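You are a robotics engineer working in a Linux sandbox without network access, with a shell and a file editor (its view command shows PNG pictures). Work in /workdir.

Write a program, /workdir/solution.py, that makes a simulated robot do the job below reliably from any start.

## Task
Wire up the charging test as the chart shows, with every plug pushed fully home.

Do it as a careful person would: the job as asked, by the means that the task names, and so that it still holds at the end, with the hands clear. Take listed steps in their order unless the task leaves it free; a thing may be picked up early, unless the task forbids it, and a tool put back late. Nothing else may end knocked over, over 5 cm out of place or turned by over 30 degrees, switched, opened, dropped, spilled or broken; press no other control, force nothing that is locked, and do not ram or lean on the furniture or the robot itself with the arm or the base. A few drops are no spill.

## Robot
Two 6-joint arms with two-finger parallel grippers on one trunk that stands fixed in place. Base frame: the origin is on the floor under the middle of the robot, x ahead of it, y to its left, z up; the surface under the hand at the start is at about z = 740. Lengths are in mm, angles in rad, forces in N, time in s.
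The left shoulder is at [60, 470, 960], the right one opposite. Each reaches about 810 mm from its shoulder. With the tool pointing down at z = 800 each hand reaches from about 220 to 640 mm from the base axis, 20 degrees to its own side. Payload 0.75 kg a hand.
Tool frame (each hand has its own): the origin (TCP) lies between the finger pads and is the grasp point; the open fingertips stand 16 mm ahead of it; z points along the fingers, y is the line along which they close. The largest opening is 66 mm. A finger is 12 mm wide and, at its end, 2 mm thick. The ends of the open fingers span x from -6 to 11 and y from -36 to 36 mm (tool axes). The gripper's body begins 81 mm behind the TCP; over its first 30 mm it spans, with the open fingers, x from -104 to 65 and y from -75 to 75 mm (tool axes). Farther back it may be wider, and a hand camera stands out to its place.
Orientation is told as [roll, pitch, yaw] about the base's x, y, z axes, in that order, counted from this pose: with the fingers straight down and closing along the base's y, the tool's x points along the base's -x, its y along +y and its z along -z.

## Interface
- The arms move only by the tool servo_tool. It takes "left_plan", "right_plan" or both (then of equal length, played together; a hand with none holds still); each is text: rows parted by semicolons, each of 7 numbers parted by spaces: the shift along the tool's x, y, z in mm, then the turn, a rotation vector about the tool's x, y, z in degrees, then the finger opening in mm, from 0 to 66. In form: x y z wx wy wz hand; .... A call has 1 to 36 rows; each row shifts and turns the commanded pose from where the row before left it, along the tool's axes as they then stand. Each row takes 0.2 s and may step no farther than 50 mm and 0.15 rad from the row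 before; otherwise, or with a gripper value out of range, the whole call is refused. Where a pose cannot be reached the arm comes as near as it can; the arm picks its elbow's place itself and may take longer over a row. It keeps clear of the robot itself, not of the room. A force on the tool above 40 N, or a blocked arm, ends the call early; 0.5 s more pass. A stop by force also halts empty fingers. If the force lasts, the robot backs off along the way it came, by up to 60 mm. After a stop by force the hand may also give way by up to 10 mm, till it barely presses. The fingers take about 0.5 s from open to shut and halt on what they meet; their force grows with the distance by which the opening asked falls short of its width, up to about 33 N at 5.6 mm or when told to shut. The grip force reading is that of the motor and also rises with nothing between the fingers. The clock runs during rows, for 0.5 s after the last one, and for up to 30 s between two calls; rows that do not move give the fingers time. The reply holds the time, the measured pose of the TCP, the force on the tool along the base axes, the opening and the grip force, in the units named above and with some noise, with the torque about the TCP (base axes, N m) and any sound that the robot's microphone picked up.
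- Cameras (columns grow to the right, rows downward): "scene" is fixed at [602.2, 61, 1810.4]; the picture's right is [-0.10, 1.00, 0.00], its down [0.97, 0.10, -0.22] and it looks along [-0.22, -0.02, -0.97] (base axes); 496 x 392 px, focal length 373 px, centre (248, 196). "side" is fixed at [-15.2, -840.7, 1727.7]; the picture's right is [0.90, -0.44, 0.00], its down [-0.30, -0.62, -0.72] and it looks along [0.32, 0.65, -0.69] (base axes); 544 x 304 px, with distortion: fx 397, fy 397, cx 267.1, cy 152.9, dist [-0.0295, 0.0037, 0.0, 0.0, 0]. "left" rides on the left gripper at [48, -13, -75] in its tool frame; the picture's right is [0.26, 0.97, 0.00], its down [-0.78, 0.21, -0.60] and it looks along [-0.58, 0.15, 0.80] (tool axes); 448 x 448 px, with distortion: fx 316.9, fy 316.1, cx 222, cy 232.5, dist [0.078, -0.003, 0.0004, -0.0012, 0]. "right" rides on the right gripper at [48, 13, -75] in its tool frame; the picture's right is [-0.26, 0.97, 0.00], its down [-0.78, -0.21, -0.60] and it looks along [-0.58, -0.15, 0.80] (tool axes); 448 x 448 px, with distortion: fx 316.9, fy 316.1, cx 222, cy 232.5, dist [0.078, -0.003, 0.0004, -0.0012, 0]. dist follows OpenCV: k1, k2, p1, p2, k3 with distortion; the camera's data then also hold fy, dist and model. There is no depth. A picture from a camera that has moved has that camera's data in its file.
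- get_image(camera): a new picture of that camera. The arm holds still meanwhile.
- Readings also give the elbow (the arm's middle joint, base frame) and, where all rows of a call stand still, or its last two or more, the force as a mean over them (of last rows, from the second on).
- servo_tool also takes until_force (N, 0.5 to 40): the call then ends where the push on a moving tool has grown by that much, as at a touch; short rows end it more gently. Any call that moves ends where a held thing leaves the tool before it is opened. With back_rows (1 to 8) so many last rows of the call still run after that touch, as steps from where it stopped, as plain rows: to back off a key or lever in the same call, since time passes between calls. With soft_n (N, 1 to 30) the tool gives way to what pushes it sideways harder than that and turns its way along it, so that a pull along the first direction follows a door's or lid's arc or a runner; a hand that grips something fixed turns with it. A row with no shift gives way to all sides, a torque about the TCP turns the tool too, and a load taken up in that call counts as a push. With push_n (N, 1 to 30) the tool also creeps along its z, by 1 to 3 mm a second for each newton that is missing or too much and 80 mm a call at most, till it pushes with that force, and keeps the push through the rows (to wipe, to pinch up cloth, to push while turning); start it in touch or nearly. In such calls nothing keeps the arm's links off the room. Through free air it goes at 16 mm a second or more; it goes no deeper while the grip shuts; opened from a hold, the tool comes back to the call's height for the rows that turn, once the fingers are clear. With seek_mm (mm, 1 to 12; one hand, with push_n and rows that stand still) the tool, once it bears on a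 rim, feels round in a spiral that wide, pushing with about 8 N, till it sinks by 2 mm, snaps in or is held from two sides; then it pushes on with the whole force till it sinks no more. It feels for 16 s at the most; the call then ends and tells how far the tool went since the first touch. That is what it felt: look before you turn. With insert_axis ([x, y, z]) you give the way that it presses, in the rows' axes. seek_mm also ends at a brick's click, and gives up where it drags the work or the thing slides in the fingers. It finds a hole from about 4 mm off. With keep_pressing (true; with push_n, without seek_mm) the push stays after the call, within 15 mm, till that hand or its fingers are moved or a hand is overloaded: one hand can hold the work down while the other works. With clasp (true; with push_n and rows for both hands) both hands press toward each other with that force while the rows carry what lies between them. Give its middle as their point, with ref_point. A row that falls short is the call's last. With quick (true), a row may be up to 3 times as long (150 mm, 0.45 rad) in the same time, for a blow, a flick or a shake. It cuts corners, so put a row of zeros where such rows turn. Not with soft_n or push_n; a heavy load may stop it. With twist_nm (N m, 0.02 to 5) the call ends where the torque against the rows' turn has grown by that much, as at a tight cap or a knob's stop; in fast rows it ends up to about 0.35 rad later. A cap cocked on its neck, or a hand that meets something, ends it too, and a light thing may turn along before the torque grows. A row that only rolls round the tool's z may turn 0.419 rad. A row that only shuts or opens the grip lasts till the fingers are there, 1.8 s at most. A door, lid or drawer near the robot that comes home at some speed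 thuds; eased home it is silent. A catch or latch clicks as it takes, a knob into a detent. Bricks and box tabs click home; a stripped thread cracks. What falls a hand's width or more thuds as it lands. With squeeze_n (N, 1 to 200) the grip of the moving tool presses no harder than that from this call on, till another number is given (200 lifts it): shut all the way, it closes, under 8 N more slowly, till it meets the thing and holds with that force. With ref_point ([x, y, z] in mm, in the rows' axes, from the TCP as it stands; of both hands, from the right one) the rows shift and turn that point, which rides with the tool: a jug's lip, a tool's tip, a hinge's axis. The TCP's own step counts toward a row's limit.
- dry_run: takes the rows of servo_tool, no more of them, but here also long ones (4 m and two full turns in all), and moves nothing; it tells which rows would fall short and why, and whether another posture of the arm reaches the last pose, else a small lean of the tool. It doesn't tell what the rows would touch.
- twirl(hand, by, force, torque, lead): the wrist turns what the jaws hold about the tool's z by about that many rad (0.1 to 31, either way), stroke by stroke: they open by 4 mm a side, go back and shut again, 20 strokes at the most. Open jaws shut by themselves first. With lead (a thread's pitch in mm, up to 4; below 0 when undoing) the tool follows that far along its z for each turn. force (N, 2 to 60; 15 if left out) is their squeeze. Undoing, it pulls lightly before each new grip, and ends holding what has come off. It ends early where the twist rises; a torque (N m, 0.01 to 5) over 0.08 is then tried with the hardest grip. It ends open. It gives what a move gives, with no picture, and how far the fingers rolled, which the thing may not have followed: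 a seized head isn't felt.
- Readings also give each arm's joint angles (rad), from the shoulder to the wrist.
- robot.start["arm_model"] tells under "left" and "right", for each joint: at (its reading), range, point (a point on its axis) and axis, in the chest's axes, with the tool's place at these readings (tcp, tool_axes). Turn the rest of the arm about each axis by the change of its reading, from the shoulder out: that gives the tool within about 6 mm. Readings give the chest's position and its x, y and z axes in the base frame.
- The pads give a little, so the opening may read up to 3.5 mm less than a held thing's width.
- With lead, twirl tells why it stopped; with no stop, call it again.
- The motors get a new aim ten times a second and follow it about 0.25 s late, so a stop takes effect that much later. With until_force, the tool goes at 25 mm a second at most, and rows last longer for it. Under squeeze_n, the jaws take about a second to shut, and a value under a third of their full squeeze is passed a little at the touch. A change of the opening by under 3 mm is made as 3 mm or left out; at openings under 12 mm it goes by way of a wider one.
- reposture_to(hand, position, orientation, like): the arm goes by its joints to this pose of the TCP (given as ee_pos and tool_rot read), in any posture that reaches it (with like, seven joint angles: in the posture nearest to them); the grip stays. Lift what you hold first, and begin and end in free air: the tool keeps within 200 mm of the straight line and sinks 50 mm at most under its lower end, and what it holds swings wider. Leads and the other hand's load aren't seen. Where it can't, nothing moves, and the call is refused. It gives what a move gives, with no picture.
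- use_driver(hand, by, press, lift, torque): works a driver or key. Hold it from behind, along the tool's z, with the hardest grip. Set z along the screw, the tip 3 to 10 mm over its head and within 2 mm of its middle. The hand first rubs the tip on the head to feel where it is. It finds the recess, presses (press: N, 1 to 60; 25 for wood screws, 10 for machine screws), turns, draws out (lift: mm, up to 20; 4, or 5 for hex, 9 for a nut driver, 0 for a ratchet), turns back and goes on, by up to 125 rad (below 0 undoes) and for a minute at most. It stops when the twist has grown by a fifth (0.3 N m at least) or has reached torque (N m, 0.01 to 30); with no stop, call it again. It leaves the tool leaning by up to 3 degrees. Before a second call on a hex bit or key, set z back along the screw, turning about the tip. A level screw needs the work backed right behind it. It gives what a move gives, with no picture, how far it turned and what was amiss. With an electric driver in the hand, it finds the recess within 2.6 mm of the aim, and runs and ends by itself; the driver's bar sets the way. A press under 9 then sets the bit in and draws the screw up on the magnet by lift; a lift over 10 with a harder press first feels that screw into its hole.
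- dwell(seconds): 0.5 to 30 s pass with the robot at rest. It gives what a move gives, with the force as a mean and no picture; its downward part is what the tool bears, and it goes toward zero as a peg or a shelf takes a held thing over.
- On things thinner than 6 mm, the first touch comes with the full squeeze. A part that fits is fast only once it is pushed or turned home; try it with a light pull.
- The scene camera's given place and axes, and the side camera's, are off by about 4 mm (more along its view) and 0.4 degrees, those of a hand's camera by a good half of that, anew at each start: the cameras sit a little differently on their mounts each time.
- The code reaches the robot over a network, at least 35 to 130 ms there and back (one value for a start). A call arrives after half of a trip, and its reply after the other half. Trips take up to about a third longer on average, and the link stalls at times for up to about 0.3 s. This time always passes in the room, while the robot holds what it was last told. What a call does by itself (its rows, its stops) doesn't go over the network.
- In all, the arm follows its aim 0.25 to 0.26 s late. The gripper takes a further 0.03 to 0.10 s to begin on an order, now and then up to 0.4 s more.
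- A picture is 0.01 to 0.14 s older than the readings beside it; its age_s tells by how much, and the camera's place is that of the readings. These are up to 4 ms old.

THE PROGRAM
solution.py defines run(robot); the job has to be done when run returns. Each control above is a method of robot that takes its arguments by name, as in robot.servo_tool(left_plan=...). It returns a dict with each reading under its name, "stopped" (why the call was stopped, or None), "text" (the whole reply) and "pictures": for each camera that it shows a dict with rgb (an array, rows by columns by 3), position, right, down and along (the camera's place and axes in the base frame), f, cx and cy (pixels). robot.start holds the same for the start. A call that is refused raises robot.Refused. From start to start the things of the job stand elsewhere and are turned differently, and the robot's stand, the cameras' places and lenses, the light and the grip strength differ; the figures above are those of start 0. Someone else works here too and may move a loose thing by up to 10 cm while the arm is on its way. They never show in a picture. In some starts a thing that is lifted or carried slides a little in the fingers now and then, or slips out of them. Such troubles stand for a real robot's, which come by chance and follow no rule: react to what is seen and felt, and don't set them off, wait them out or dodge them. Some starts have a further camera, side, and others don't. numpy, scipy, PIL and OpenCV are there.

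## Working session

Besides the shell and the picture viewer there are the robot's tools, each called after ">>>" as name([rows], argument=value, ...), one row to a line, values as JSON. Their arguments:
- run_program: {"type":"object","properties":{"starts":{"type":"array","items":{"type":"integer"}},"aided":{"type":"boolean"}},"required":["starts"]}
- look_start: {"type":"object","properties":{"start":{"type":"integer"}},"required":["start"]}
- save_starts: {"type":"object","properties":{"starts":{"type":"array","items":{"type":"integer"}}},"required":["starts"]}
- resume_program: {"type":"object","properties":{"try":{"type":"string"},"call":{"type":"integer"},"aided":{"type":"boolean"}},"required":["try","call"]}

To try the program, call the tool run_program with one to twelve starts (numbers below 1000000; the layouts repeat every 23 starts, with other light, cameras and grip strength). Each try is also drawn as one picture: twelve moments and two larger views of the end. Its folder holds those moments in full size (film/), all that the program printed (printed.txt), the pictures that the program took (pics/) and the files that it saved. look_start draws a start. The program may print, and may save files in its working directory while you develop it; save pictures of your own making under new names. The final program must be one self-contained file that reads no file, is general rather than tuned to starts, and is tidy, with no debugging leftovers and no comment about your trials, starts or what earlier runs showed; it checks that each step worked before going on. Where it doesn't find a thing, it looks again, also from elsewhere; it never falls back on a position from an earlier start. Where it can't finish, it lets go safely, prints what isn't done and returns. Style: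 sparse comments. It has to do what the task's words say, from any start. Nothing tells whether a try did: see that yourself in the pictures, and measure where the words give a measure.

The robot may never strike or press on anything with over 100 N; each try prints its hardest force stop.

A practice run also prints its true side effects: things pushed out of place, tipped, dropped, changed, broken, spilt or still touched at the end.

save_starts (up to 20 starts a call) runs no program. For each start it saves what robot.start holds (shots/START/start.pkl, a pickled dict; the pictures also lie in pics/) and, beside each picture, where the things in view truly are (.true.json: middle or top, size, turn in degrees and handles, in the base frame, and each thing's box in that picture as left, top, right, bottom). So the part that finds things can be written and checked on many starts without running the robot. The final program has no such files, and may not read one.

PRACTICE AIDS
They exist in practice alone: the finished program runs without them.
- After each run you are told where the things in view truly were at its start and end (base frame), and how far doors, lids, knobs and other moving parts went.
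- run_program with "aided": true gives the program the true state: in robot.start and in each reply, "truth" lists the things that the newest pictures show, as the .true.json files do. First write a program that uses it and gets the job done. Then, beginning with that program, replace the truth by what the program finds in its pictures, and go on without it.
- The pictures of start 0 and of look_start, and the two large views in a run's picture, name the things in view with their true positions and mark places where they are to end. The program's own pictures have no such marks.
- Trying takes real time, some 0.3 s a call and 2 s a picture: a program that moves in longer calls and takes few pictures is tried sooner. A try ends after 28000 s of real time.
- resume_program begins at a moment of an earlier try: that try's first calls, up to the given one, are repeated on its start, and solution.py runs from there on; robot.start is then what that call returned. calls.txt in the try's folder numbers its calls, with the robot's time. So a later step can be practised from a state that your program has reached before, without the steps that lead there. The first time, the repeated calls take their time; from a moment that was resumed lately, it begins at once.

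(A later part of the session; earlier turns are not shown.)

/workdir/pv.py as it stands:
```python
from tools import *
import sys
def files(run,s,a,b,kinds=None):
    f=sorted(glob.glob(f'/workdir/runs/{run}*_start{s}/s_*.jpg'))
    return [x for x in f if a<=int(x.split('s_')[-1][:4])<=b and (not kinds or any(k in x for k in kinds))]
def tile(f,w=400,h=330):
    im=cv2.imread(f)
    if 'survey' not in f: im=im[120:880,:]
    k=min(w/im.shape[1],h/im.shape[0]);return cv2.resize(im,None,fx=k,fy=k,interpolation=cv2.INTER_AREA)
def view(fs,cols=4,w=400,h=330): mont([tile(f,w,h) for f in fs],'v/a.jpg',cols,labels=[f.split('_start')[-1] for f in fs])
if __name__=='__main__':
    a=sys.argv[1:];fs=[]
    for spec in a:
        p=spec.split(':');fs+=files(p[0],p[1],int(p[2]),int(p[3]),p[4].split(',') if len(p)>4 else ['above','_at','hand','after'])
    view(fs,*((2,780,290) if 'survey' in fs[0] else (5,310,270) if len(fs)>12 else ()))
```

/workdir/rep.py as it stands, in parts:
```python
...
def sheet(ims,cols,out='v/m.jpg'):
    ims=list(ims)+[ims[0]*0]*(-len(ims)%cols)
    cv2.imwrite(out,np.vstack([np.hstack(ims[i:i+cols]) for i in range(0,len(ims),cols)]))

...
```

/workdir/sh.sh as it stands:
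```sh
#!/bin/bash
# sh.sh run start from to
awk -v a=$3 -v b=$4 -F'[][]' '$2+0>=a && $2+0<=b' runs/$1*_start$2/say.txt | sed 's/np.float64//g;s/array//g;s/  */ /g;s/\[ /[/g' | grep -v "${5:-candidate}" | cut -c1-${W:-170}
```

View /workdir/v/a.jpg

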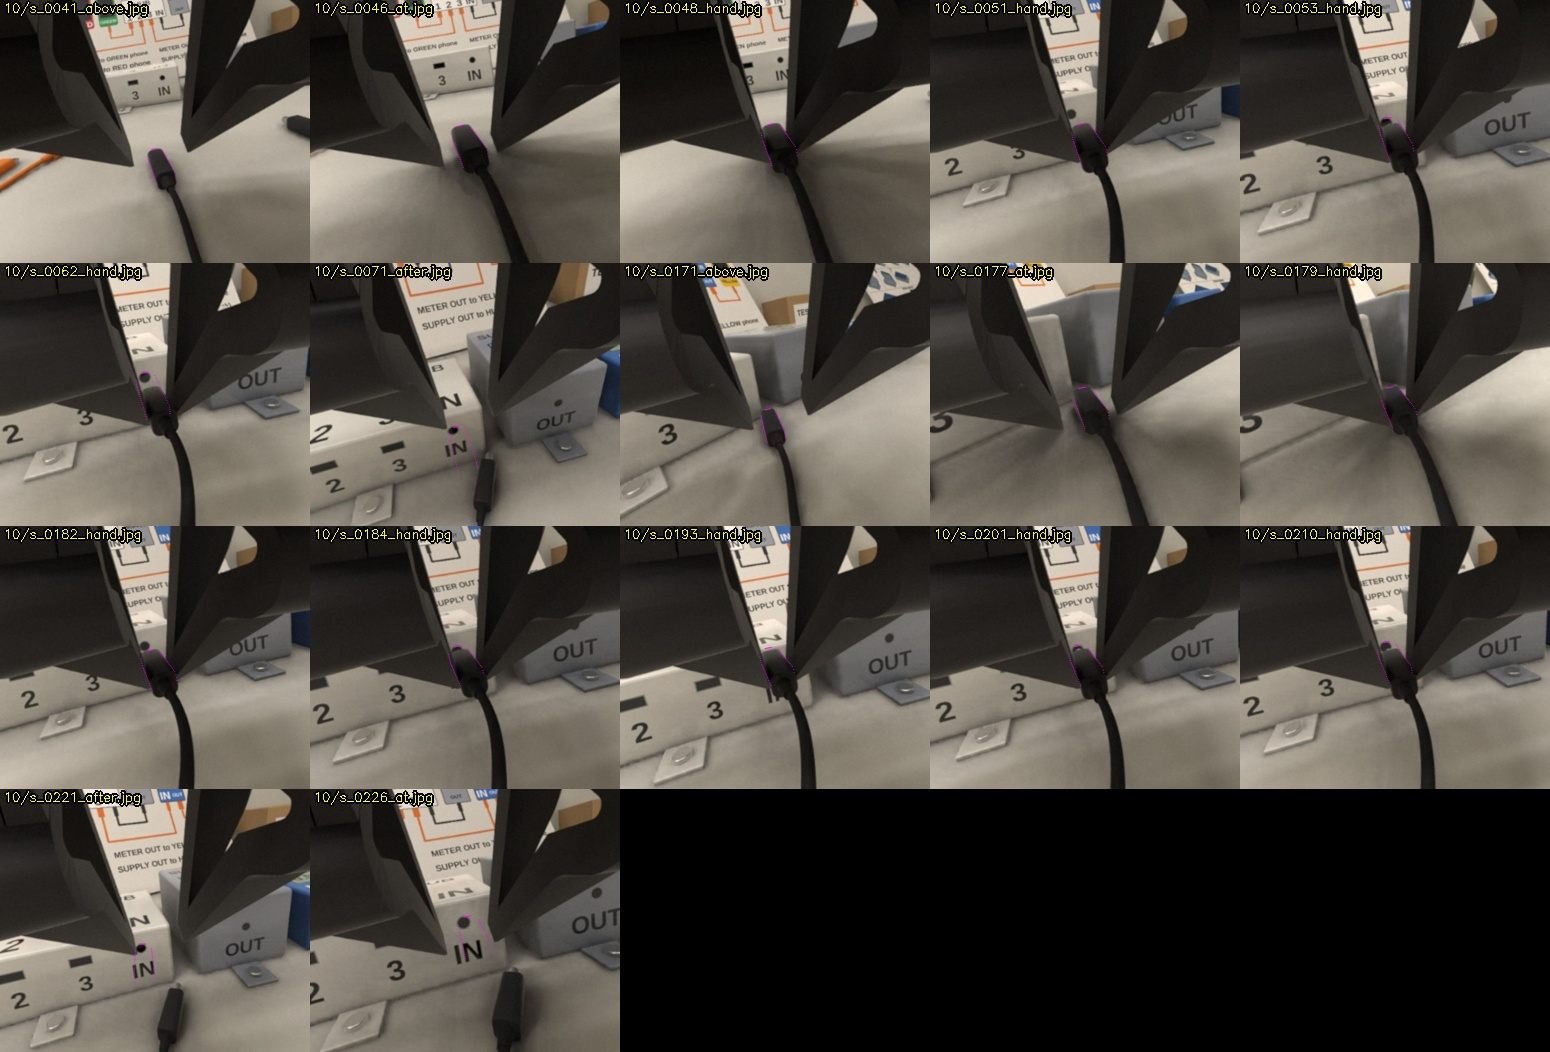

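```bash
cd /workdir; W=130 ./sh.sh 017 9 40 232 'candidate\|lead\|REPLY st\|press [123]\|stations\|absorb\|plan' | cut -c1-125; python3 pv.py 017:9:75:140 017:9:170:235
```

```text
[44] at miss 0.6 share 0.96 [-0.73 -0.12 0.55 0.34 0.26 0.32] [0.55 -0.24 -0.04 0.04 -0.1 -0.22]
[45] width 9.9 11.0
[46] hand 1.00 [0.21 -0.79 0.04 0.36 0.15 -1.12] w 9.9
[49] hand 1.00 [0.03 0.06 0.09 -0.01 -0.4 -0.05] w 9.9
[51] hand 1.00 [-0. -0.02 -0.01 -0.03 0.08 0.02] w 9.9
[53] tap aim [0. 0.] drift [0. 0.] from [-5.84 0.7 -1.82] landed [3.48 -1.34 0.23] [-9.9 -2.1 -0.7]
[56] REPLY None ['heard: snap']
[60] gap HUB IN 0.94 0.79 out -1.1 skew 2 [0.8 0.28]
[60] SEATED HUB IN
[71] gap HUB IN 1.00 0.93 out -0.1 skew 3 [0.19 0.11]
[71] ===== SUPPLY OUT
[71] direct ('0.0 0.0', (40, 0, -2, 7, 0))
[71] pick right round [-70.75 -227.19 5.37] -43 (40, 0, -2, 7, 0) mess 0.0 cost 0.0 out [0. 0. 0.] [0.91 0.52 1.62 2.35 -1.2 
[75] above 0.85 True [1.73 -2.06 -0.39 -0.7 0.44 0.86]
[79] at miss 0.7 share 0.94 [-0.22 -0.49 -0.42 -0.25 0.14 0.11] [-0.69 -0.25 -0.06 -0.12 -0.14 0.12]
[80] width 9.9 11.0
[81] hand 0.86 [-0.08 -0.37 0.7 -0.03 -0.06 0.36] w 9.9
[84] hand 0.94 [-0.06 -0.26 0. 0.05 -0.34 -0.58] w 9.9
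[86] hand 0.71 [-0.03 -0.03 -0.04 -0.01 -0.02 -0.15] w 9.9
[88] tap aim [0. 0.] drift [0. 0.] from [-3.56 -0.08 0.74] landed [4.18 -4.57 1.91] [-11.7 -1.7 0.8]
[95] hand 0.50 [-0.03 0.01 -0.08 0.01 0.37 -0.03] w 9.9
[95] wide 0.89 [-2.58 -0.04 3.28 -0.49 -16.46 -0.04]
[97] tap aim [0. 0.] drift [-0.45 0.45] from [-2.48 1.01 3.45] landed [3.54 -1.63 1.29] [-11.8 -2.1 0.7]
[106] gap SUPPLY OUT 0.28 0.38 out 2.2 skew 1 [-1.5 0.15]
[106] TROUBLE the plug is not in SUPPLY OUT
[127] gap HUB IN 1.00 0.90 out -0.2 skew 3 [-0.23 0.06]
[127] gap SUPPLY OUT 0.41 0.32 out 0.6 skew 12 [2.15 0.51]
[127] gap SUPPLY OUT 0.26 0.12 out 0.5 skew 6 [0.56 0.32]
[127] ===== SUPPLY OUT
[127] direct None
[127] STAGE [-160. 60. 5.44] 0.6
[127] pick left round [-108.02 439.26 5.44] -180 (40, 1, -2, 7, 0) mess 0.0 cost 2.5 out [0. 0. 0.] [0.18 -0.12 2.61 1.18 -0.
[130] above 0.40 True [-8.46 1.5 -1.95 -0.28 2.91 -0.21]
[137] at miss 2.6 share 0.26 [-0.41 -0.41 -0.45 0.12 0.04 -0.17] [1.71 -0.56 1.76 -0.04 -0.3 0.25]
[137] TROUBLE the plug is not between the fingers
[158] gap HUB IN 1.00 0.88 out -0.1 skew 3 [-0.13 0.05]
[158] gap SUPPLY OUT 0.63 0.38 out 5.6 skew 2 [1.18 0.18]
[158] REVISIT SUPPLY OUT
[160] gap SUPPLY OUT 0.37 0.48 out 3.7 skew 7 [-0.87 0.35]
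[160] ===== SUPPLY OUT
[160] direct ('0.1 0.7', (40, 0, -2, 7, 0))
[160] pick right round [-31.04 -115.44 5.48] 16 (40, 0, -2, 7, 0) mess 0.1 cost 0.7 out [0. 0. 0.] [0.84 0.43 1.78 2.25 -0.47
[164] above 0.78 True [1.11 -0.75 0.2 -1.18 -0.61 0.15]
[171] at miss 1.0 share 0.85 [-0.54 -0. 1.33 0.43 -0.02 0.79] [0.72 0.65 -0.01 -0.06 -0.05 0.11]
[172] width 9.9 11.0
[173] hand 0.89 [0.27 -0.77 0.38 -0.55 -0.17 0.81] w 9.9
[176] hand 1.00 [-0.08 0.23 -0.15 0.04 -0.68 -1.09] w 9.9
[178] hand 0.69 [-0.01 0.03 0.01 0. -0.4 -0.16] w 9.9
[178] wide 0.69 [-0.49 -0.01 -0. -0.29 -1.08 -0.25]
[180] tap aim [0. 0.] drift [0. 0.] from [-3.77 0.68 0.55] landed [5.63 -4.83 2.25] [-14. -5. 2.5]
[187] hand 0.94 [-0.05 0.1 -0.15 -0.02 0.39 -0.15] w 9.9
[189] tap aim [0. 0.] drift [-0.45 0.45] from [0. 0.33 6.06] landed [6.23 -3.09 4.15] [-12.8 -4.1 4.2]
[196] hand 0.94 [-0. 0.01 0.02 -0.02 -0.29 -0.09] w 9.9
[198] tap aim [0. 0.] drift [-0.9 0.9] from [-3.11 1.81 1.25] landed [6.23 -2.05 2.29] [-13.1 -3.1 4.4]
[205] hand 0.81 [-0.03 0. -0.08 -0.05 0.24 -0.07] w 9.9
[207] tap aim [0. 1.] drift [-1.35 1.35] from [-2.57 1.04 1.34] landed [6.72 -4.45 0.88] [-14.2 -6. 2.8]
[214] hand 0.73 [0.25 0.08 0.76 0.01 -3.78 0.14] w 9.9
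[216] tap aim [0. -1.] drift [-1.8 1.32] from [-3.26 1.8 -1.92] landed [6.81 -4.08 -1.77] [-12.1 -6.4 2.4]
[223] hand 0.94 [-0.24 -0.03 -0.63 -0.01 3.49 -0. ] w 9.9
[225] tap aim [1.2 0. ] drift [-2.25 1.08] from [-0.9 4.1 1.09] landed [7.09 -1.56 -0.29] [-7.8 -3.4 0.2]
[228] REPLY None ['heard: snap']
[232] gap SUPPLY OUT 0.65 0.61 out -0.4 skew 2 [0.19 0.4 ]
[232] SEATED SUPPLY OUT
```

View /workdir/v/a.jpg

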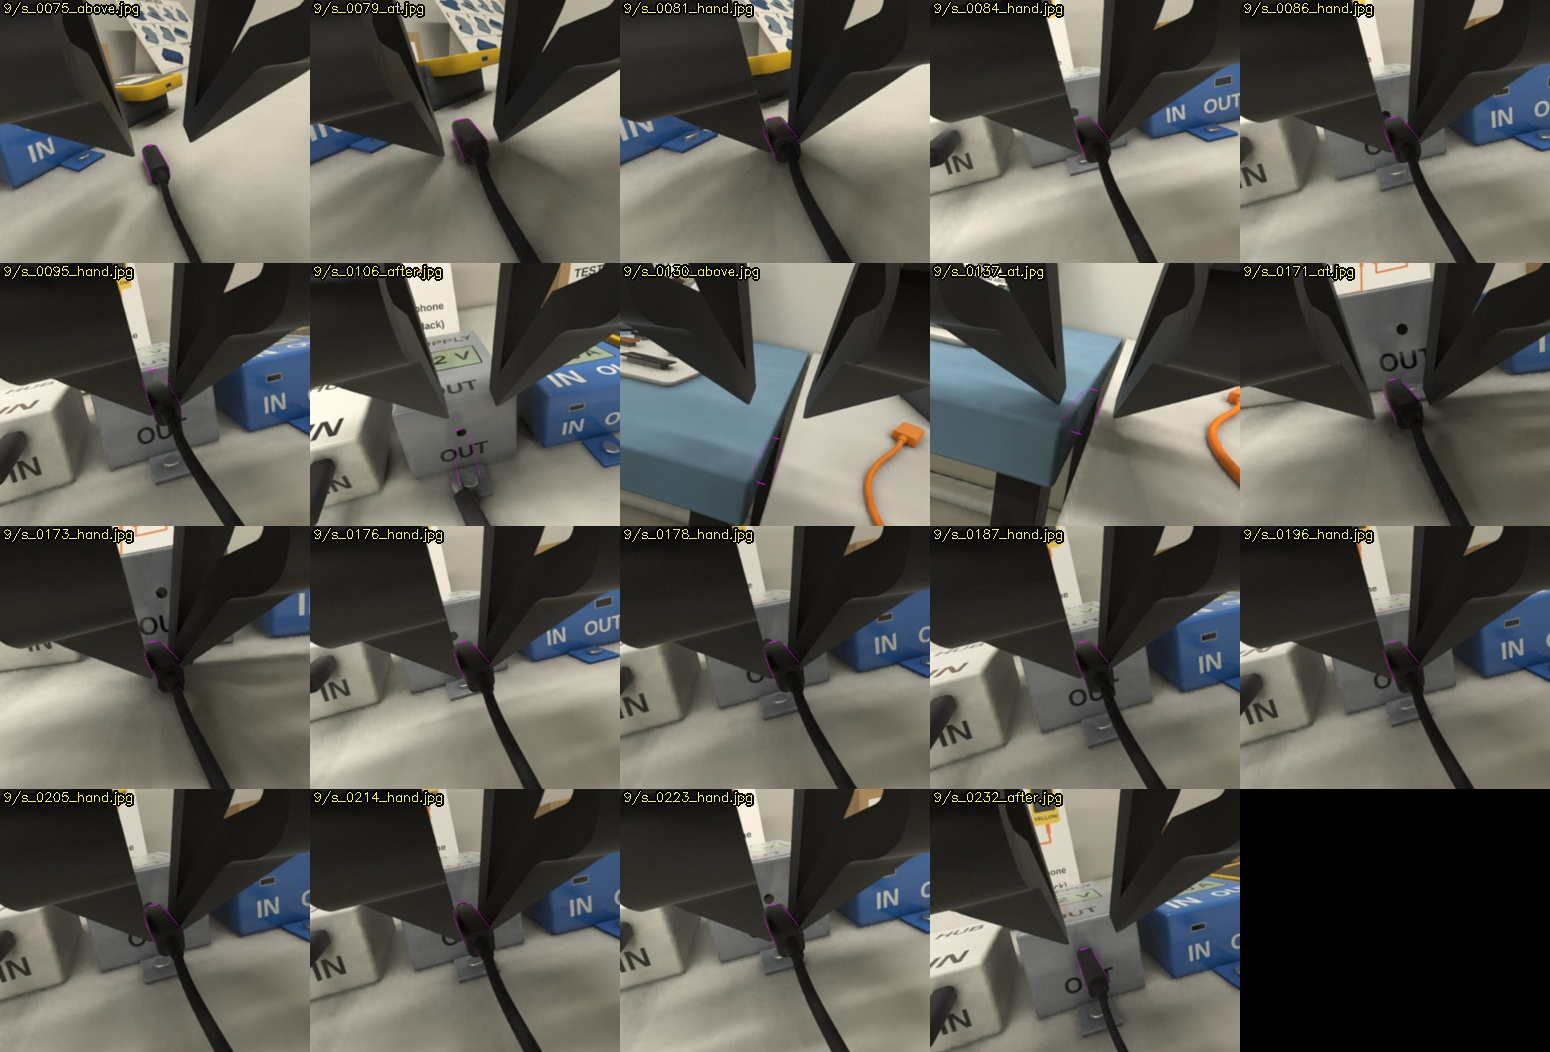

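```bash
cd /workdir; cat > taps.py <<'E'
import re,glob,sys,numpy as np
np.set_printoptions(precision=1,suppress=True,linewidth=200,sign=' ')
A=lambda s:np.array(s.split(),float)
def taps(pats):
    out=[]
    for pat in pats:
      for f in sorted(glob.glob(f'runs/{pat}*/say.txt')):
        cur=None
        for l in open(f):
            if '=====' in l: sock=l.split('===== ')[1].strip();n=0
            m=re.match(r'\[(\d+)\] pick (\w+) (\w+) .*?\((-?\d+),',l)
            if m: arm,kind,tilt=m[2],m[3],int(m[4]);q=A(l.split('[')[-1].strip(']\n'))
            m=re.match(r'\[(\d+)\]\s+tap aim \[(.*?)\] drift \[(.*?)\] from \[(.*?)\] landed \[(.*?)\] \[(.*?)\]',l)
            if m: cur=dict(run=f.split('/')[1],i=int(m[1]),sock=sock,arm=arm,kind=kind,tilt=tilt,n=n,aim=A(m[2]),drift=A(m[3]),frm=A(m[4]),land=A(m[5]),F=A(m[6]),press=[],hit=0,q=q);out.append(cur);n+=1
            m=re.match(r'\[(\d+)\]\s+press (\d+) \[(.*?)\]',l)
            if m and cur: cur['press'].append(A(m[3]))
            if 'snap' in l and cur: cur['hit']=1
            if 'gap' in l: cur=None
    return out
if __name__=='__main__':
    T=taps(sys.argv[1:])
    for k in ('round','wide','narrow'):
        for t in T:
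            if t['kind']==k and (k=='round' or not t['hit']): print(t['run'][1:3],t['run'][9:],t['i'],t['sock'][:9],t['arm'][0],t['tilt'],t['n'],'HIT ' if t['hit'] else 'miss','from',t['frm'],'land',t['land'],np.array([p[0] for p in t['press']]),'q4 %.1f'%t['q'][4])
        H=[t for t in T if t['kind']==k and t['n']==0];print(k,len(H),np.mean([t['hit'] for t in H]))
        for arm in ('left','right'):
            L=np.array([t['land'] for t in H if t['hit'] and t['arm']==arm])
            if len(L): print('  ',arm,len(L),L.mean(0),L.std(0))
E
python3 taps.py 016 017
```

```text
16 0 181 HUB IN r 40 0 HIT  from [-4.9  1.3  0.2] land [ 3.5 -0.3  0.3] [  6.1  10.9] q4 -1.0
16 0 211 SUPPLY OU r 40 0 miss from [-3.9 -2.5 -1.1] land [ 6.8 -7.4  1.2] [ 7.1  7.2  7.5  7.7  6.8] q4 1.3
16 0 220 SUPPLY OU r 40 1 HIT  from [ 1.2  0.8  7. ] land [ 4.2 -0.2  1.1] [  7.    8.2  11.9] q4 1.3
16 7 192 HUB IN r 40 0 HIT  from [-4.2 -0.6 -0.9] land [ 2.9 -0.2  0.6] [ 5.1  9.8] q4 0.4
16 7 225 SUPPLY OU r 15 0 HIT  from [-3.5 -0.3 -0.1] land [ 4.  -0.6  0.6] [  5.8  10.7] q4 1.1
17 1 450 HUB IN r 40 0 HIT  from [-5.6  1.8  0.4] land [ 4.3  0.   0.1] [  7.   11.3] q4 0.8
17 1 491 SUPPLY OU r 40 0 HIT  from [-3.9  0.2  0.7] land [ 2.8 -1.6  0.8] [  4.7   7.4  11.3] q4 1.6
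17 10 55 HUB IN r 40 0 miss from [-3.6 -1.1 -0.3] land [ 7.6 -6.4  1.7] [ 7.8  8.   8.1  8.3  8.5] q4 -0.6
17 10 64 HUB IN r 40 1 miss from [-4.  -0.9 -1. ] land [12.9 -9.5  3.4] [ 13.6  13.8  14.   12.8] q4 -0.6
17 10 186 HUB IN r 40 0 miss from [-4.   0.3  0.5] land [ 7.5 -6.6  2.2] [ 8.   8.3  8.5  8.6  7.3] q4 1.1
17 10 195 HUB IN r 40 1 miss from [-1.1 -1.2  4. ] land [ 7.2 -3.8  3.3] [ 7.5  7.6  7.8  6.8] q4 1.1
17 10 203 HUB IN r 40 2 miss from [-2.6  0.2  0.3] land [ 7.3 -4.9  2.2] [ 7.6  7.7  8.   8.1  7.2] q4 1.1
17 10 212 HUB IN r 40 3 miss from [-3.2  0.5  0.1] land [10.5 -7.5  1.9] [ 10.9  11.1  11.3  11.6  11.7] q4 1.1
17 13 77 HUB IN r 40 0 miss from [-4.8 -2.6 -2.4] land [ 6.7 -3.4  0.8] [ 7.   7.1  7.2  6.5] q4 0.9
17 13 85 HUB IN r 40 1 miss from [-1.1  0.4  4.2] land [ 7.5 -3.1  3.4] [  7.7   7.8  10.8  10.5] q4 0.9
17 13 379 SUPPLY OU r 40 0 miss from [-3.6 -0.8 -4. ] land [ 8.  -7.2  1.3] [ 8.5  8.4  8.5  8.6  8.8] q4 -1.2
17 13 721 HUB IN r 40 0 HIT  from [-3.3  3.1  3.9] land [ 1.9 -2.6 -2.6] [  6.  11.] q4 -0.9
17 13 881 SUPPLY OU r 15 0 HIT  from [-4.2 -0.3  0.6] land [ 3.3 -1.1 -0.4] [  6.5  11.2] q4 1.1
17 3 151 HUB IN r 40 0 HIT  from [-3.8  0.4 -1. ] land [ 1.8 -3.2 -0.1] [  2.6   4.5  10.5] q4 -1.0
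17 3 181 SUPPLY OU r 40 0 HIT  from [-3.4 -0.5  0.3] land [ 3.4 -0.9  0.1] [  6.1   7.6  10.7  12.6] q4 1.5
17 9 53 HUB IN r 40 0 HIT  from [-5.8  0.7 -1.8] land [ 3.5 -1.3  0.2] [  6.1   7.4  11.2] q4 -0.4
17 9 88 SUPPLY OU r 40 0 miss from [-3.6 -0.1  0.7] land [ 4.2 -4.6  1.9] [ 4.3  4.8  4.8  4.8  4.1] q4 -1.2
17 9 97 SUPPLY OU r 40 1 miss from [-2.5  1.   3.5] land [ 3.5 -1.6  1.3] [  3.8   4.3   4.4   8.5  20.9] q4 -1.2
17 9 180 SUPPLY OU r 40 0 miss from [-3.8  0.7  0.6] land [ 5.6 -4.8  2.2] [ 5.8  6.   5.8  5.9  5.8] q4 -0.5
17 9 189 SUPPLY OU r 40 1 miss from [ 0.   0.3  6.1] land [ 6.2 -3.1  4.2] [ 6.4  6.5  6.8  7.   6.2] q4 -0.5
17 9 198 SUPPLY OU r 40 2 miss from [-3.1  1.8  1.2] land [ 6.2 -2.   2.3] [ 6.4  6.4  6.6  6.7  6.6] q4 -0.5
17 9 207 SUPPLY OU r 40 3 miss from [-2.6  1.   1.3] land [ 6.7 -4.5  0.9] [ 6.9  7.   7.   7.   6.5] q4 -0.5
17 9 216 SUPPLY OU r 40 4 miss from [-3.3  1.8 -1.9] land [ 6.8 -4.1 -1.8] [ 7.1  7.2  7.2  7.3  7. ] q4 -0.5
17 9 225 SUPPLY OU r 40 5 HIT  from [-0.9  4.1  1.1] land [ 7.1 -1.6 -0.3] [  7.9  10.9  16.1] q4 -0.5
round 17 0.5882352941176471
   right 10 [ 3.1 -1.2 -0.1] [ 0.8  1.   0.9]
16 7 517 METER OUT r 24 0 miss from [-4.2  0.7  0.7] land [ 0.9 -1.6 -0.1] [ 0.9  1.1] q4 -1.5
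17 9 403 HUB 3 l 40 0 miss from [-4.5 -0.4  0.3] land [ 1.2  2.2  0.7] [ 1.4  1.5] q4 -0.8
17 9 488 HUB 1 l 40 0 miss from [-4.9 -1.7 -0.2] land [ 1.1  1.7 -0.2] [ 1.3  1.5] q4 -0.6
wide 25 0.88
   left 15 [ 2.7  0.2  0. ] [ 0.5  0.6  0.5]
   right 7 [ 2.6 -0.5 -0.4] [ 0.4  0.5  0.5]
16 0 133 GREEN pho l 15 0 miss from [-4.  -0.6  0.3] land [ 2.7  1.5  1.8] [ 2.8  2.9] q4 1.1
16 7 264 RED phone l 40 0 miss from [-3.9  1.3 -0.8] land [ 3.5  1.7  1.9] [ 3.8  4. ] q4 -0.6
17 13 130 GREEN pho l 40 0 miss from [-3.5 -2.7  4. ] land [ 0.8  2.2 -2.8] [ 1.1  1.2] q4 -0.9
17 13 136 GREEN pho l 40 1 miss from [-6.2 -2.3  1.2] land [ 1.2  1.4 -1.6] [ 1.5  1.5] q4 -0.9
17 13 464 RED phone l 40 0 miss from [-3.8  0.5 -1.8] land [ 2.7  2.   0.7] [ 2.9  3. ] q4 -0.6
17 13 826 METER IN r 40 0 miss from [-4.9 -1.4 -0.5] land [ 2.4 -0.4  1.9] [ 2.5  2.6] q4 -1.2
17 9 523 GREEN pho l 24 0 miss from [-4.8 -0.8  0.7] land [ 3.1  2.   1.5] [ 3.2  3.2] q4 0.6
17 9 529 GREEN pho l 24 1 miss from [-4.2 -0.5  0.7] land [ 2.8  2.6  1.4] [ 2.9  3.1] q4 0.6
17 9 574 RED phone l 15 0 miss from [-3.5 -0.3  0.2] land [ 3.5  1.   2.1] [ 3.6  3.5] q4 0.7
17 9 580 RED phone l 15 1 miss from [-2.6 -1.4 -0.6] land [ 3.5  1.6  0.2] [ 3.7  3.7] q4 0.7
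17 9 586 RED phone l 15 2 miss from [-3.9 -0.9  0.6] land [ 3.5  1.3  1.6] [ 3.6  3.6] q4 0.7
17 9 592 RED phone l 15 3 miss from [-5.4 -1.1  0.9] land [ 3.2  1.2  1.6] [ 3.6  3.6] q4 0.7
narrow 29 0.7586206896551724
   left 7 [ 2.1 -0.1  0.8] [ 0.5  0.4  0.4]
   right 15 [ 1.9 -0.4  0.8] [ 0.6  0.7  0.7]
```

```bash
cd /workdir; ./sh.sh 016 0 195 222 'candidate\|lead\|REPLY st\|press [123]\|stations\|absorb\|plan' | cut -c1-125;  ./sh.sh 017 13 55 92 'candidate\|lead\|REPLY st\|press [123]\|stations\|absorb\|plan' | cut -c1-125; ./sh.sh 017 13 360 386 'candidate\|lead\|REPLY st\|press [123]\|stations\|absorb\|plan\|gap' | cut -c1-125; cat > zoom.py <<'E'
import sys,glob,cv2,numpy as np
from rep import sheet
ims=[]
for spec in sys.argv[1:]:
    run,s,*ii=spec.split(':')
    for i in ii:
        f=glob.glob(f'runs/{run}*_start{s}/s_{int(i):04d}_*')[0];im=cv2.imread(f)
        m=(im[...,0]>150)&(im[...,2]>150)&(im[...,1]<90);c=np.argwhere(m).mean(0)[::-1] if m.any() else (448,448)
        im=cv2.getRectSubPix(im,(220,220),tuple(map(float,c)));im=(255*(im/255.)**0.55).astype(np.uint8)
        im=cv2.resize(im,None,fx=1.4,fy=1.4,interpolation=cv2.INTER_CUBIC);cv2.putText(im,s+' '+f.split('s_')[-1][:-4],(3,16),0,.55,(0,255,255),1);ims.append(im)
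sheet(ims,5)
E
python3 zoom.py 017:9:171:173:176:178:187 017:9:44:46:49:51:60 016:0:202:204:207:209:218
```

```text
[195] gap HUB IN 1.00 0.92 out -0.3 skew 2 [-0.11 0.03]
[195] ===== SUPPLY OUT
[195] direct ('0.0 0.0', (40, 0, -2, 7, 0))
[195] pick right round [-104.91 -222.91 5.47] -53 (40, 0, -2, 7, 0) mess 0.0 cost 0.0 out [0. 0. 0.] [0.93 0.54 1.58 -0.63 1.
[197] above 0.91 True [0.96 -0.61 -0.32 0.56 -0.81 0.3 ]
[202] at miss 2.5 share 0.91 [0.45 -0.45 -0.11 0.01 0.06 0.25] [2.07 0.68 -0.86 0.39 -0.3 0.19]
[203] width 9.9 11.0
[204] hand 1.00 [0.03 -0.17 0.44 0.24 -0.38 0.53] w 9.9
[207] hand 1.00 [0.04 0.17 0.01 -0.01 0.06 0.3 ] w 9.9
[209] hand 0.35 [-0.03 -0.16 -0.01 0.02 -0.02 -0.15] w 9.9
[209] wide 0.65 [3.49 0.29 0.82 0.38 -7.58 0.37]
[211] tap aim [0. 0.] drift [0. 0.] from [-3.89 -2.55 -1.09] landed [6.81 -7.44 1.21] [-8.1 -0.9 1.1]
[218] hand 0.11 [-0. -0.01 0. 0. 0.02 0.01] w 9.9
[218] wide 1.00 [-4.35 -0.43 -0.75 -0.25 4.93 -0.97]
[220] tap aim [0. 0.] drift [-0.45 0.36] from [1.19 0.77 6.95] landed [4.25 -0.24 1.1 ] [-8.9 -1.7 0.4]
[61] ===== HUB IN
[61] direct ('0.0 0.0', (40, 0, -2, 7, 0))
[61] pick right round [-73.2 -125.46 5.38] -13 (40, 0, -2, 7, 0) mess 0.0 cost 0.0 out [0. 0. 0.] [1.18 0.28 2.03 -0.92 0.9 2
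[64] above 0.98 True [1.31 -0.57 0.03 -1.55 0.22 -0.36]
[68] at miss 0.5 share 0.96 [-0.99 0.07 -0.05 0.38 0. 0.42] [-0.47 -0.05 -0.3 -0.22 -0.12 0. ]
[69] width 9.8 11.0
[70] hand 1.00 [0.15 -0.2 0.58 -0.15 -0.02 0.55] w 9.8
[73] hand 1.00 [-0.01 0.09 -0.01 -0.01 -0.28 -0.31] w 9.8
[75] hand 0.29 [-0.03 0.03 -0.08 0.02 0.17 -0.14] w 9.8
[75] wide 0.67 [4.26 0.43 0.45 0.22 -7.75 0.65]
[77] tap aim [0. 0.] drift [0. 0.] from [-4.84 -2.62 -2.43] landed [6.74 -3.38 0.79] [-9.7 -1.5 0.8]
[83] hand 0.72 [0.34 0.09 0.81 -0.04 -3.99 -0.03] w 9.8
[85] tap aim [0. 0.] drift [-0.45 0.24] from [-1.12 0.4 4.17] landed [7.53 -3.1 3.44] [-11.4 -6. 3.7]
[92] gap HUB IN 0.45 0.38 out -10.6 skew 3 [-2.39 -0.18]
[92] TROUBLE the plug is not in HUB IN
[360] ===== SUPPLY OUT
[360] direct ('0.4 1.6', (40, 0, -2, 7, 0))
[360] pick right round [-91.74 -220.81 5.32] -49 (40, 0, -2, 7, 0) mess 0.4 cost 1.6 out [-18.21 21.27 2. ] [1.08 0.3 2. 2.45
[364] above 0.87 True [1.08 -1.61 -0.28 -0.07 -0.03 0.69]
[370] at miss 2.4 share 1.00 [-0.22 0.45 0.29 0.31 -0.27 0.03] [-1.93 1.35 -0.62 -0.12 0.09 0.42]
[371] width 9.8 11.0
[372] hand 1.00 [-0.18 -0.24 0.35 -0.16 0.11 -0.51] w 9.8
[375] hand 1.00 [0. 0.05 -0.01 0.01 0.03 0.04] w 9.8
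[377] hand 0.40 [-0. 0. -0.02 -0. 0.09 0. ] w 9.8
[377] wide 0.63 [5.07 0.47 0.84 0.55 -4.77 1.01]
[379] tap aim [0. 0.] drift [0. 0.] from [-3.58 -0.8 -3.99] landed [7.99 -7.16 1.27] [-5.7 -0.1 -3.9]
[386] hand 0.21 [-0. 0.11 -0.06 -0. 0.3 0.06] w 9.8
[386] wide 0.45 [4.36 0.34 0.76 0.31 -6.58 0.11]
[386] TROUBLE the plug cannot be made out in the fingers
```

View /workdir/v/m.jpg

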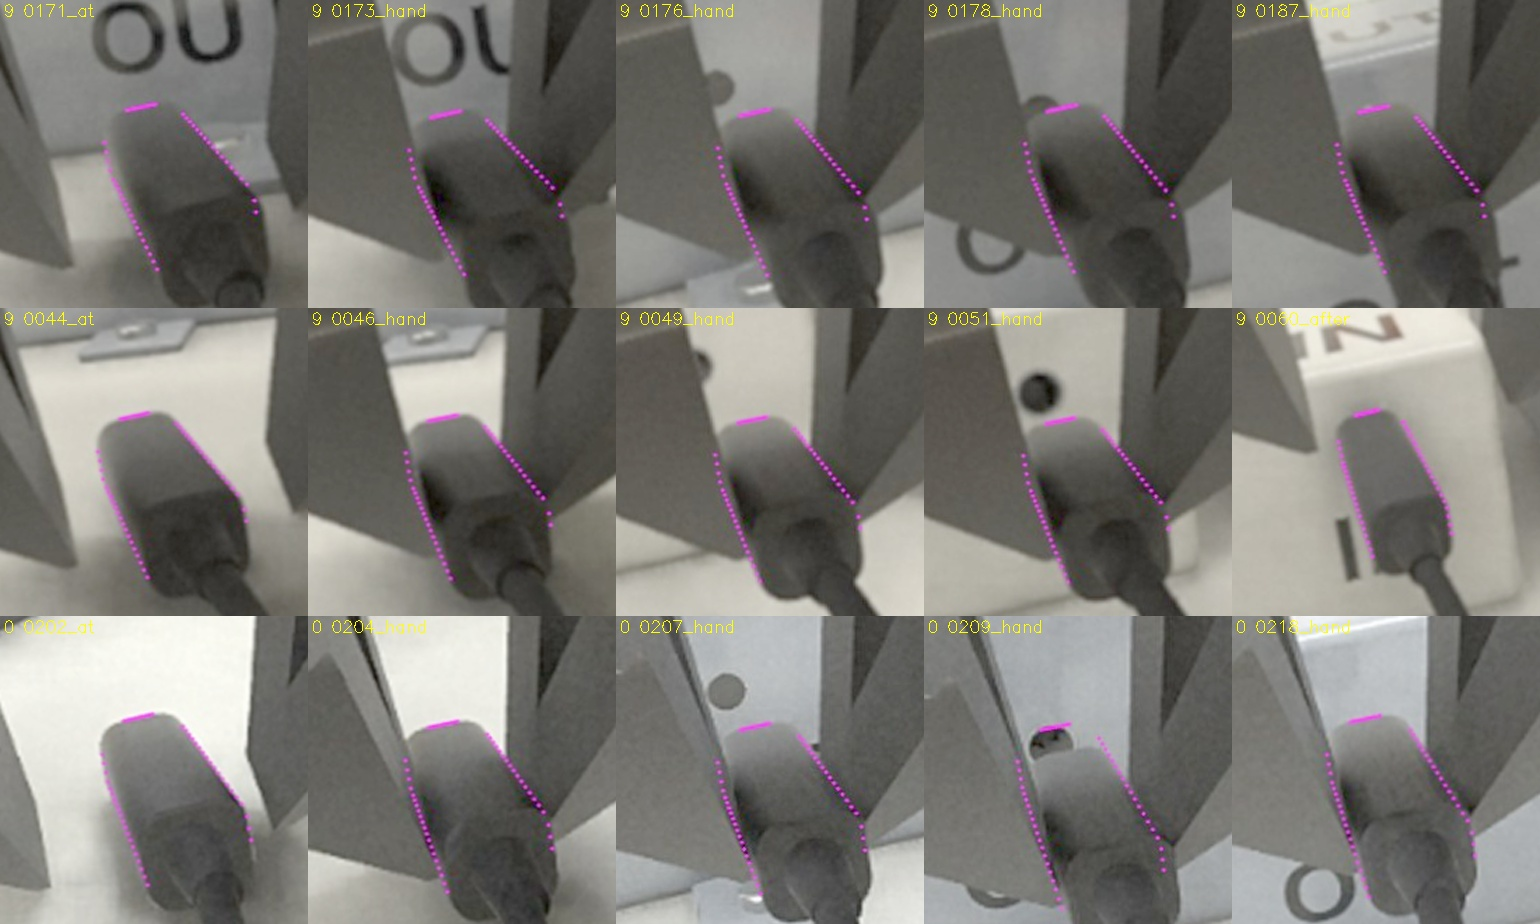

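```bash
cd /workdir; python3 - <<'E'
from taps import *
T=taps(['016','017'])
for i,t in enumerate(T):
    if t['kind']!='round' and (not t['hit'] or t['n'] or 'start9' in t['run']): print(t['run'][1:3],t['run'][9:],t['i'],t['sock'][:9],t['kind'][0],t['arm'][0],t['tilt'],t['n'],'HIT ' if t['hit'] else 'miss','aim',t['aim']-t['drift'],'from',t['frm'],'land',t['land'],'end',t['press'][-1] if t['press'] else '',len(t['press']))
E
./sh.sh 017 9 0 36 | cut -c1-200;  ./sh.sh 017 9 556 604 'candidate\|lead\|REPLY st\|press [123]\|stations\|plan\|gap' | cut -c1-125
```

```text
16 0 133 GREEN pho n l 15 0 miss aim [ 0.  0.] from [-4.  -0.6  0.3] land [ 2.7  1.5  1.8] end [ 2.9  1.   1.5] 2
16 0 139 GREEN pho n l 15 1 HIT  aim [-0.4 -0.5] from [-4.8 -0.9  1.3] land [ 3.6  0.9 -0.2] end [ 9.7 -0.2  2.2] 2
16 7 264 RED phone n l 40 0 miss aim [ 0.  0.] from [-3.9  1.3 -0.8] land [ 3.5  1.7  1.9] end [ 4.   1.2  1. ] 2
16 7 270 RED phone n l 40 1 HIT  aim [-0.5 -0.5] from [-3.7 -0.   0.4] land [ 3.6  1.3  0.6] end [ 9.8  0.4  3.2] 4
16 7 517 METER OUT w r 24 0 miss aim [ 0.  0.] from [-4.2  0.7  0.7] land [ 0.9 -1.6 -0.1] end [ 1.1 -1.9  0.1] 2
16 7 523 METER OUT w r 24 1 HIT  aim [ 0.5  0. ] from [-4.5 -0.1  0.4] land [ 1.9 -1.1 -0.7] end [ 9.7 -0.7 -0.4] 3
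17 13 130 GREEN pho n l 40 0 miss aim [ 0.  0.] from [-3.5 -2.7  4. ] land [ 0.8  2.2 -2.8] end [ 1.2  2.  -3.2] 2
17 13 136 GREEN pho n l 40 1 miss aim [-0.5  0.5] from [-6.2 -2.3  1.2] land [ 1.2  1.4 -1.6] end [ 1.5  1.5 -2.2] 2
17 13 142 GREEN pho n l 40 2 HIT  aim [-0.9  0.9] from [-4.8 -0.5 -1.7] land [ 1.8 -1.3  2. ] end [ 7.6  0.4  0.3] 1
17 13 464 RED phone n l 40 0 miss aim [ 0.  0.] from [-3.8  0.5 -1.8] land [ 2.7  2.   0.7] end [ 3.   2.1  0.3] 2
17 13 470 RED phone n l 40 1 HIT  aim [-0.5 -0.2] from [-4.5  1.1 -0.4] land [ 3.7  0.5  0.2] end [ 9.5  0.4  1.4] 2
17 13 826 METER IN n r 40 0 miss aim [ 0.  0.] from [-4.9 -1.4 -0.5] land [ 2.4 -0.4  1.9] end [ 2.6 -0.6  1.6] 2
17 13 832 METER IN n r 40 1 HIT  aim [ 0.1 -0.5] from [-3.5  0.1 -0.3] land [ 2.8 -1.3 -0.4] end [ 9.  -1.  -0.2] 3
17 9 274 YELLOW ph n r 24 0 HIT  aim [ 0.  0.] from [ 1.4 -0.3  0.8] land [ 1.9 -0.2  0.8] end [ 7.3 -0.3  2.8] 2
17 9 304 METER OUT w r 15 0 HIT  aim [ 0.  0.] from [-5.5  1.   0. ] land [ 2.9 -1.1 -0.6] end [ 9.5 -1.4 -0.5] 2
17 9 403 HUB 3 w l 40 0 miss aim [ 0.  0.] from [-4.5 -0.4  0.3] land [ 1.2  2.2  0.7] end [ 1.5  2.5  0.6] 2
17 9 409 HUB 3 w l 40 1 HIT  aim [-0.5 -0.2] from [-4.2 -1.3  0.5] land [ 2.9  1.2 -0.1] end [ 10.2   1.5   0. ] 2
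17 9 449 METER IN n r 24 0 HIT  aim [ 0.  0.] from [-3.6 -0.3  0.2] land [ 1.6 -1.2 -0.1] end [ 7.8 -0.9 -0.2] 3
17 9 488 HUB 1 w l 40 0 miss aim [ 0.  0.] from [-4.9 -1.7 -0.2] land [ 1.1  1.7 -0.2] end [ 1.5  2.2 -0.5] 2
17 9 494 HUB 1 w l 40 1 HIT  aim [-0.5  0.1] from [-3.8 -0.4 -0.7] land [ 3.5  0.2 -0.2] end [ 9.4  1.1  0.2] 2
17 9 523 GREEN pho n l 24 0 miss aim [ 0.  0.] from [-4.8 -0.8  0.7] land [ 3.1  2.   1.5] end [ 3.2  2.9  1.5] 2
17 9 529 GREEN pho n l 24 1 miss aim [-0.5 -0.4] from [-4.2 -0.5  0.7] land [ 2.8  2.6  1.4] end [ 3.1  3.6  1.5] 2
17 9 535 GREEN pho n l 24 2 HIT  aim [-0.9 -0.9] from [-4.2 -0.1 -0.8] land [ 3.9  2.1  0.6] end [ 9.6  2.4  2.7] 2
17 9 574 RED phone n l 15 0 miss aim [ 0.  0.] from [-3.5 -0.3  0.2] land [ 3.5  1.   2.1] end [ 3.5  1.6  2.2] 2
17 9 580 RED phone n l 15 1 miss aim [-0.3 -0.5] from [-2.6 -1.4 -0.6] land [ 3.5  1.6  0.2] end [ 3.7  2.5  0.1] 2
17 9 586 RED phone n l 15 2 miss aim [-0.8 -0.5] from [-3.9 -0.9  0.6] land [ 3.5  1.3  1.6] end [ 3.6  2.   1.4] 2
17 9 592 RED phone n l 15 3 miss aim [-1.1  0. ] from [-5.4 -1.1  0.9] land [ 3.2  1.2  1.6] end [ 3.6  2.   1.7] 2
17 9 598 RED phone n l 15 4 HIT  aim [-1.5 -2.1] from [-3.3 -1.6 -1.5] land [ 4.1  1.5 -0.7] end [ 9.7  1.9  0.8] 2
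17 9 622 HUB 2 w l 15 0 HIT  aim [ 0.  0.] from [-1.8 -2.1  0.7] land [ 3.3  1.   0.2] end [ 10.    1.8   0.2] 2
[0] mounts [1.0, 1.0] row 0.7833744287490845 [536. -4. 740. 0.]
[0] absorb right n 490 blur 19.6 share 0.27
[10] calibrated left 3 [527.79 -4.68 739.92 -0. -0.25 0.14 -0. -0.04 0.04 0. 0. 0. 0. ] [-1.28 0.09 -0.14 3.96 2.41 0.31]
[13] PHONE 3 130 -27.918743194630814 -16.745341969448823 38.65146537563184
[20] calibrated right 3 [531.96 0.79 740.02 0.01 -0.26 0.07 -0. -0.02 -0.01 0. -27.86 -0.25 0. ] [-0.59 -0.14 0.23 1.49 1.16 -1. ]
[20] stations 1569 [('right', ([-100, -160, 240])), ('left', ([-280, 360, 240])), ('right', ([-100, -440, 240])), ('left', ([-280, 40, 240])), ('left', ([-100, 240, 240])
[26] absorb right n 489 blur 1.7 share 0.67
[35] lead (([-73., -241.]), 23, 0.74) (([-113., -145.]), 22, 0.69) cost 21 margin 54
[35] lead (([-30., 339.]), -31, 0.94) (([-84., 249.]), -31, 0.93) cost 14 margin 61
[35] lead (([-94., 93.]), -3, 0.93) (([-101., -11.]), -5, 0.97) cost 18 margin 57
[35] lead (([-175., 112.]), -20, 0.75) (([-207., 13.]), -20, 0.81) cost 19 margin 56
[35] lead (([-184., -182.]), -26, 0.75) (([-226., -277.]), -26, 0.9) cost 17 margin 58
[35] plan [((-241.0), 'SUPPLY OUT', (2.3)), ((93.0), 'HUB 1', (2.8)), ((93.0), 'HUB 3', (2.9)), ((112.0), 'HUB 1', (3.2))]
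[35] ===== HUB IN
[35] direct ('0.0 0.0', (40, 0, -2, 7, 0))
[35] pick right round [-113.15 -144.97 5.34] 22 (40, 0, -2, 7, 0) mess 0.0 cost 0.0 out [0. 0. 0.] [0.91 0.22 2.13 1.98 -0.37 -1.61]
[556] absorb right n 467 blur 1.1 share 0.63
[556] ===== RED phone
[556] direct ('0.0 2.0', (15, 0, -2, 7, 0))
[556] pick left narrow [-83.57 249.03 3.88] -31 (15, 0, -2, 7, 0) mess 0.0 cost 2.0 out [0. 0. 0.] [0.55 0.25 1.92 -0.06 0.67
[559] above 0.99 True [0.59 -0.46 -0.28 0.69 -0.86 -0.47]
[565] at miss 2.6 share 0.93 [0.48 0.59 0.09 0. -0.27 0.23] [-0.86 2.25 0.67 0.19 0.37 -0.01]
[566] width 12.2 13.0
[567] hand 0.70 [0.5 0.34 0.7 -0.41 0.16 0.19] w 12.2
[567] absorb left n 102 blur 1.3 share 0.46
[570] hand 0.84 [-0.12 0.19 -0.02 -0.07 -0.08 0.29] w 12.0
[572] hand 0.89 [-0.03 0.13 -0. -0.05 -0.01 0.12] w 12.0
[574] tap aim [0. 0.] drift [0. 0.] from [-3.55 -0.3 0.16] landed [3.47 0.99 2.14] [-11.5 1.5 0.7]
[578] hand 0.85 [-0.03 0.04 -0.01 0.02 -0.02 0.09] w 12.0
[580] tap aim [0. 0.] drift [0.3 0.45] from [-2.59 -1.38 -0.57] landed [3.49 1.63 0.19] [-12. 2. -0.1]
[584] hand 0.85 [-0.04 -0.01 -0.03 0.02 0.08 0.03] w 12.0
[586] tap aim [0. 0.] drift [0.75 0.51] from [-3.86 -0.94 0.61] landed [3.5 1.26 1.58] [-15.5 2.6 1.7]
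[590] hand 0.84 [-0.02 -0.01 0. 0.03 -0.06 -0.01] w 11.8
[592] tap aim [0. 1.] drift [1.12 0.96] from [-5.44 -1.06 0.9 ] landed [3.24 1.23 1.6 ] [-13.3 1.6 1.6]
[596] hand 0.85 [-0.04 0.02 -0.02 0.06 0.05 -0.04] w 11.8
[598] tap aim [0. -1.] drift [1.49 1.14] from [-3.26 -1.62 -1.46] landed [4.13 1.49 -0.69] [-12.6 4.3 0.5]
[600] REPLY None ['heard: snap']
[604] SEATED RED phone
```

```bash
cd /workdir; ./sh.sh 017 10 240 440 'REPLY st\|press [123]\|stations\|absorb\|gap\|candidate\| hand \|tap\|width' | cut -c1-165; python3 pv.py 017:10:240:440:survey
```

```text
[247] lead (([-136., -143.]), -45, 0.68) (([-34., -48.]), -28, 0.53) cost 30 margin 45
[247] lead (([-77., 290.]), 28, 0.98) (([-29., 197.]), 25, 0.97) cost 1 margin 63
[247] lead (([-117., 196.]), -9, 0.98) (([-142., 97.]), -10, 0.75) cost 9 margin 31
[247] lead (([-78., 153.]), -25, 0.89) (([-115., 53.]), -26, 0.89) cost 39 margin 31
[247] plan [((-143.0), 'SUPPLY OUT', (2.1)), ((290.0), 'HUB 2', (3.3)), ((153.0), 'HUB 3', (3.3)), ((196.0), 'HUB 2', (3.6))]
[247] ===== RED phone
[247] direct ('0.0 0.9', (40, 0, -2, 7, 0))
[247] pick left narrow [-28.66 196.95 3.82] 25 (40, 0, -2, 7, 0) mess 0.0 cost 0.9 out [0. 0. 0.] [0.95 0.79 1.12 -0.72 1.24 1.65]
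[249] above 1.00 True [0.7 0.78 -0.22 0.31 -0.37 2.01]
[255] at miss 2.4 share 0.95 [-0.44 -0.39 0.31 0.34 0.12 -0.23] [-1.19 -2.04 0.51 -0.13 -0.02 -0.05]
[266] REPLY None ['heard: snap']
[270] SEATED RED phone
[278] lead (([-79., 291.]), 19, 0.97) ('RED phone', 0, 1.0) cost -41 margin 116
[278] lead (([-79., 149.]), -24, 0.98) (([-115., 52.]), -28, 0.98) cost 3 margin 59
[278] lead (([-115., 198.]), -16, 0.87) (([-142., 97.]), -12, 0.97) cost 6 margin 59
[278] ===== HUB 2
[278] direct None
[278] STAGE [-160. 150. 4.11] 0.0
[278] pick left wide [-78.72 291.06 4.11] 19 (40, 0, -2, 7, 0) mess 0.0 cost 0.0 out [0. 0. 0.] [0.91 0.42 1.8 -0.87 0.94 1.82]
[280] above 0.97 True [1.88 1.08 -0.14 -1.16 -0.41 -0.51]
[285] at miss 3.4 share 0.86 [-0.73 -0.79 0.28 -0.15 -0.2 -0.84] [-1.59 -2.91 0.41 -0.32 0.07 -0.3 ]
[303] lead (([-114., 196.]), -5, 0.82) ('RED phone', 0, 1.0) cost -4 margin 5
[303] lead (([-79., 149.]), -25, 0.97) (([-115., 53.]), -24, 0.87) cost 12 margin 5
[303] TROUBLE the cord from RED phone cannot be followed
[320] lead (([-162., 200.]), 169, 0.54) ('RED phone', 0, 1.0) cost -8 margin 23
[320] lead (([-79., 149.]), -24, 0.98) (([-115., 53.]), -27, 0.81) cost 3 margin 49
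[320] lead (([-114., 197.]), -5, 0.77) (([-141., 95.]), -8, 0.81) cost 17 margin 37
[320] ===== HUB 2
[320] direct None
[320] STAGE [-160. 150. 9.93] 0.6
[320] pick left wide [-162.46 200.1 8.43] 169 (10, 1, 5, 7, 0) mess 3.6 cost 12.6 out [-47.14 -16.68 2. ] [0.91 0.45 1.57 -0.12 1.04 0.79]
[322] above 0.37 False [-1.29 -0.66 0.36 -1.46 -0.25 -1.03]
[322] TROUBLE the plug does not lie where it was seen
[343] lead (([-128., 169.]), -82, 0.49) ('RED phone', 0, 1.0) cost 45 margin 8
[343] lead (([-79., 149.]), -25, 0.99) (([-115., 53.]), -27, 0.84) cost 3 margin 8
[343] lead (([-114., 197.]), -5, 0.7) (([-142., 95.]), -7, 0.83) cost 11 margin 9
[343] ===== HUB 2
[343] direct None
[343] STAGE [-180. 150. 4.41] 0.6
[343] pick left wide [-128.44 168.76 4.41] -82 (10, 0, -2, 7, 0) mess 2.2 cost 8.3 out [-64.26 38.68 2. ] [0.79 0.6 1.32 0.14 1.13 -0.69]
[346] above 0.80 False [-1.89 2.87 3.62 10.86 -96.77 -4.78]
[346] TROUBLE the plug does not lie where it was seen
[367] lead (([-137., -142.]), -44, 0.74) (([-32., -49.]), -28, 0.58) cost 19 margin 56
[367] lead (([-79., 149.]), -25, 0.97) ('RED phone', 0, 1.0) cost -3 margin 12
[367] lead (([-114., 197.]), -5, 0.8) (([-142., 95.]), -9, 0.85) cost 12 margin 12
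[367] lead (([-153., 200.]), -12, 0.78) (([-115., 53.]), -26, 0.9) cost 24 margin 12
[367] plan [((-142.0), 'SUPPLY OUT', (1.1)), ((197.0), 'HUB 1', (1.7)), ((200.0), 'HUB 1', (1.9)), ((200.0), 'HUB 3', (2.2))]
[367] ===== GREEN phone
[367] direct ('0.0 0.0', (40, 0, -2, 7, 0))
[367] pick left narrow [-141.59 95.15 3.84] -9 (40, 0, -2, 7, 0) mess 0.0 cost 0.0 out [0. 0. 0.] [1.17 0.61 1.46 2.35 -0.81 -1.64]
[371] above 1.00 True [1.14 0.46 -0.42 -0.04 0.2 2.92]
[378] at miss 0.4 share 0.88 [-1.15 0.34 0.31 -0.26 0.12 -1.01] [0.19 -0.28 0.3 -0.17 0.26 0.13]
[389] REPLY None ['heard: snap']
[393] SEATED GREEN phone
[401] lead (([-131., 165.]), -86, 0.61) ('GREEN phone', 0, 1.0) cost -15 margin 5
[401] lead (([-79., 149.]), -24, 0.83) ('RED phone', 0, 1.0) cost -14 margin 22
[401] lead (([-113., 200.]), -13, 0.84) (([-115., 52.]), -28, 0.99) cost 32 margin 5
[401] TROUBLE the cord from GREEN phone cannot be followed
[418] lead (([-130., 168.]), -85, 0.4) ('GREEN phone', 0, 1.0) cost -14 margin 4
[418] lead (([-112., 201.]), -14, 0.86) ('RED phone', 0, 1.0) cost -21 margin 4
[418] lead (([-79., 149.]), -24, 0.86) (([-115., 53.]), -26, 0.82) cost 14 margin 17
[418] TROUBLE the cord from GREEN phone cannot be followed
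[439] lead (([-113., 200.]), -14, 0.74) ('GREEN phone', 0, 1.0) cost 38 margin 0
[439] lead (([-79., 149.]), -25, 0.88) ('RED phone', 0, 1.0) cost -7 margin 11
[439] lead (([-132., 168.]), -85, 0.51) (([-116., 53.]), -26, 0.84) cost 32 margin 0
[439] TROUBLE the cord from GREEN phone cannot be followed
```

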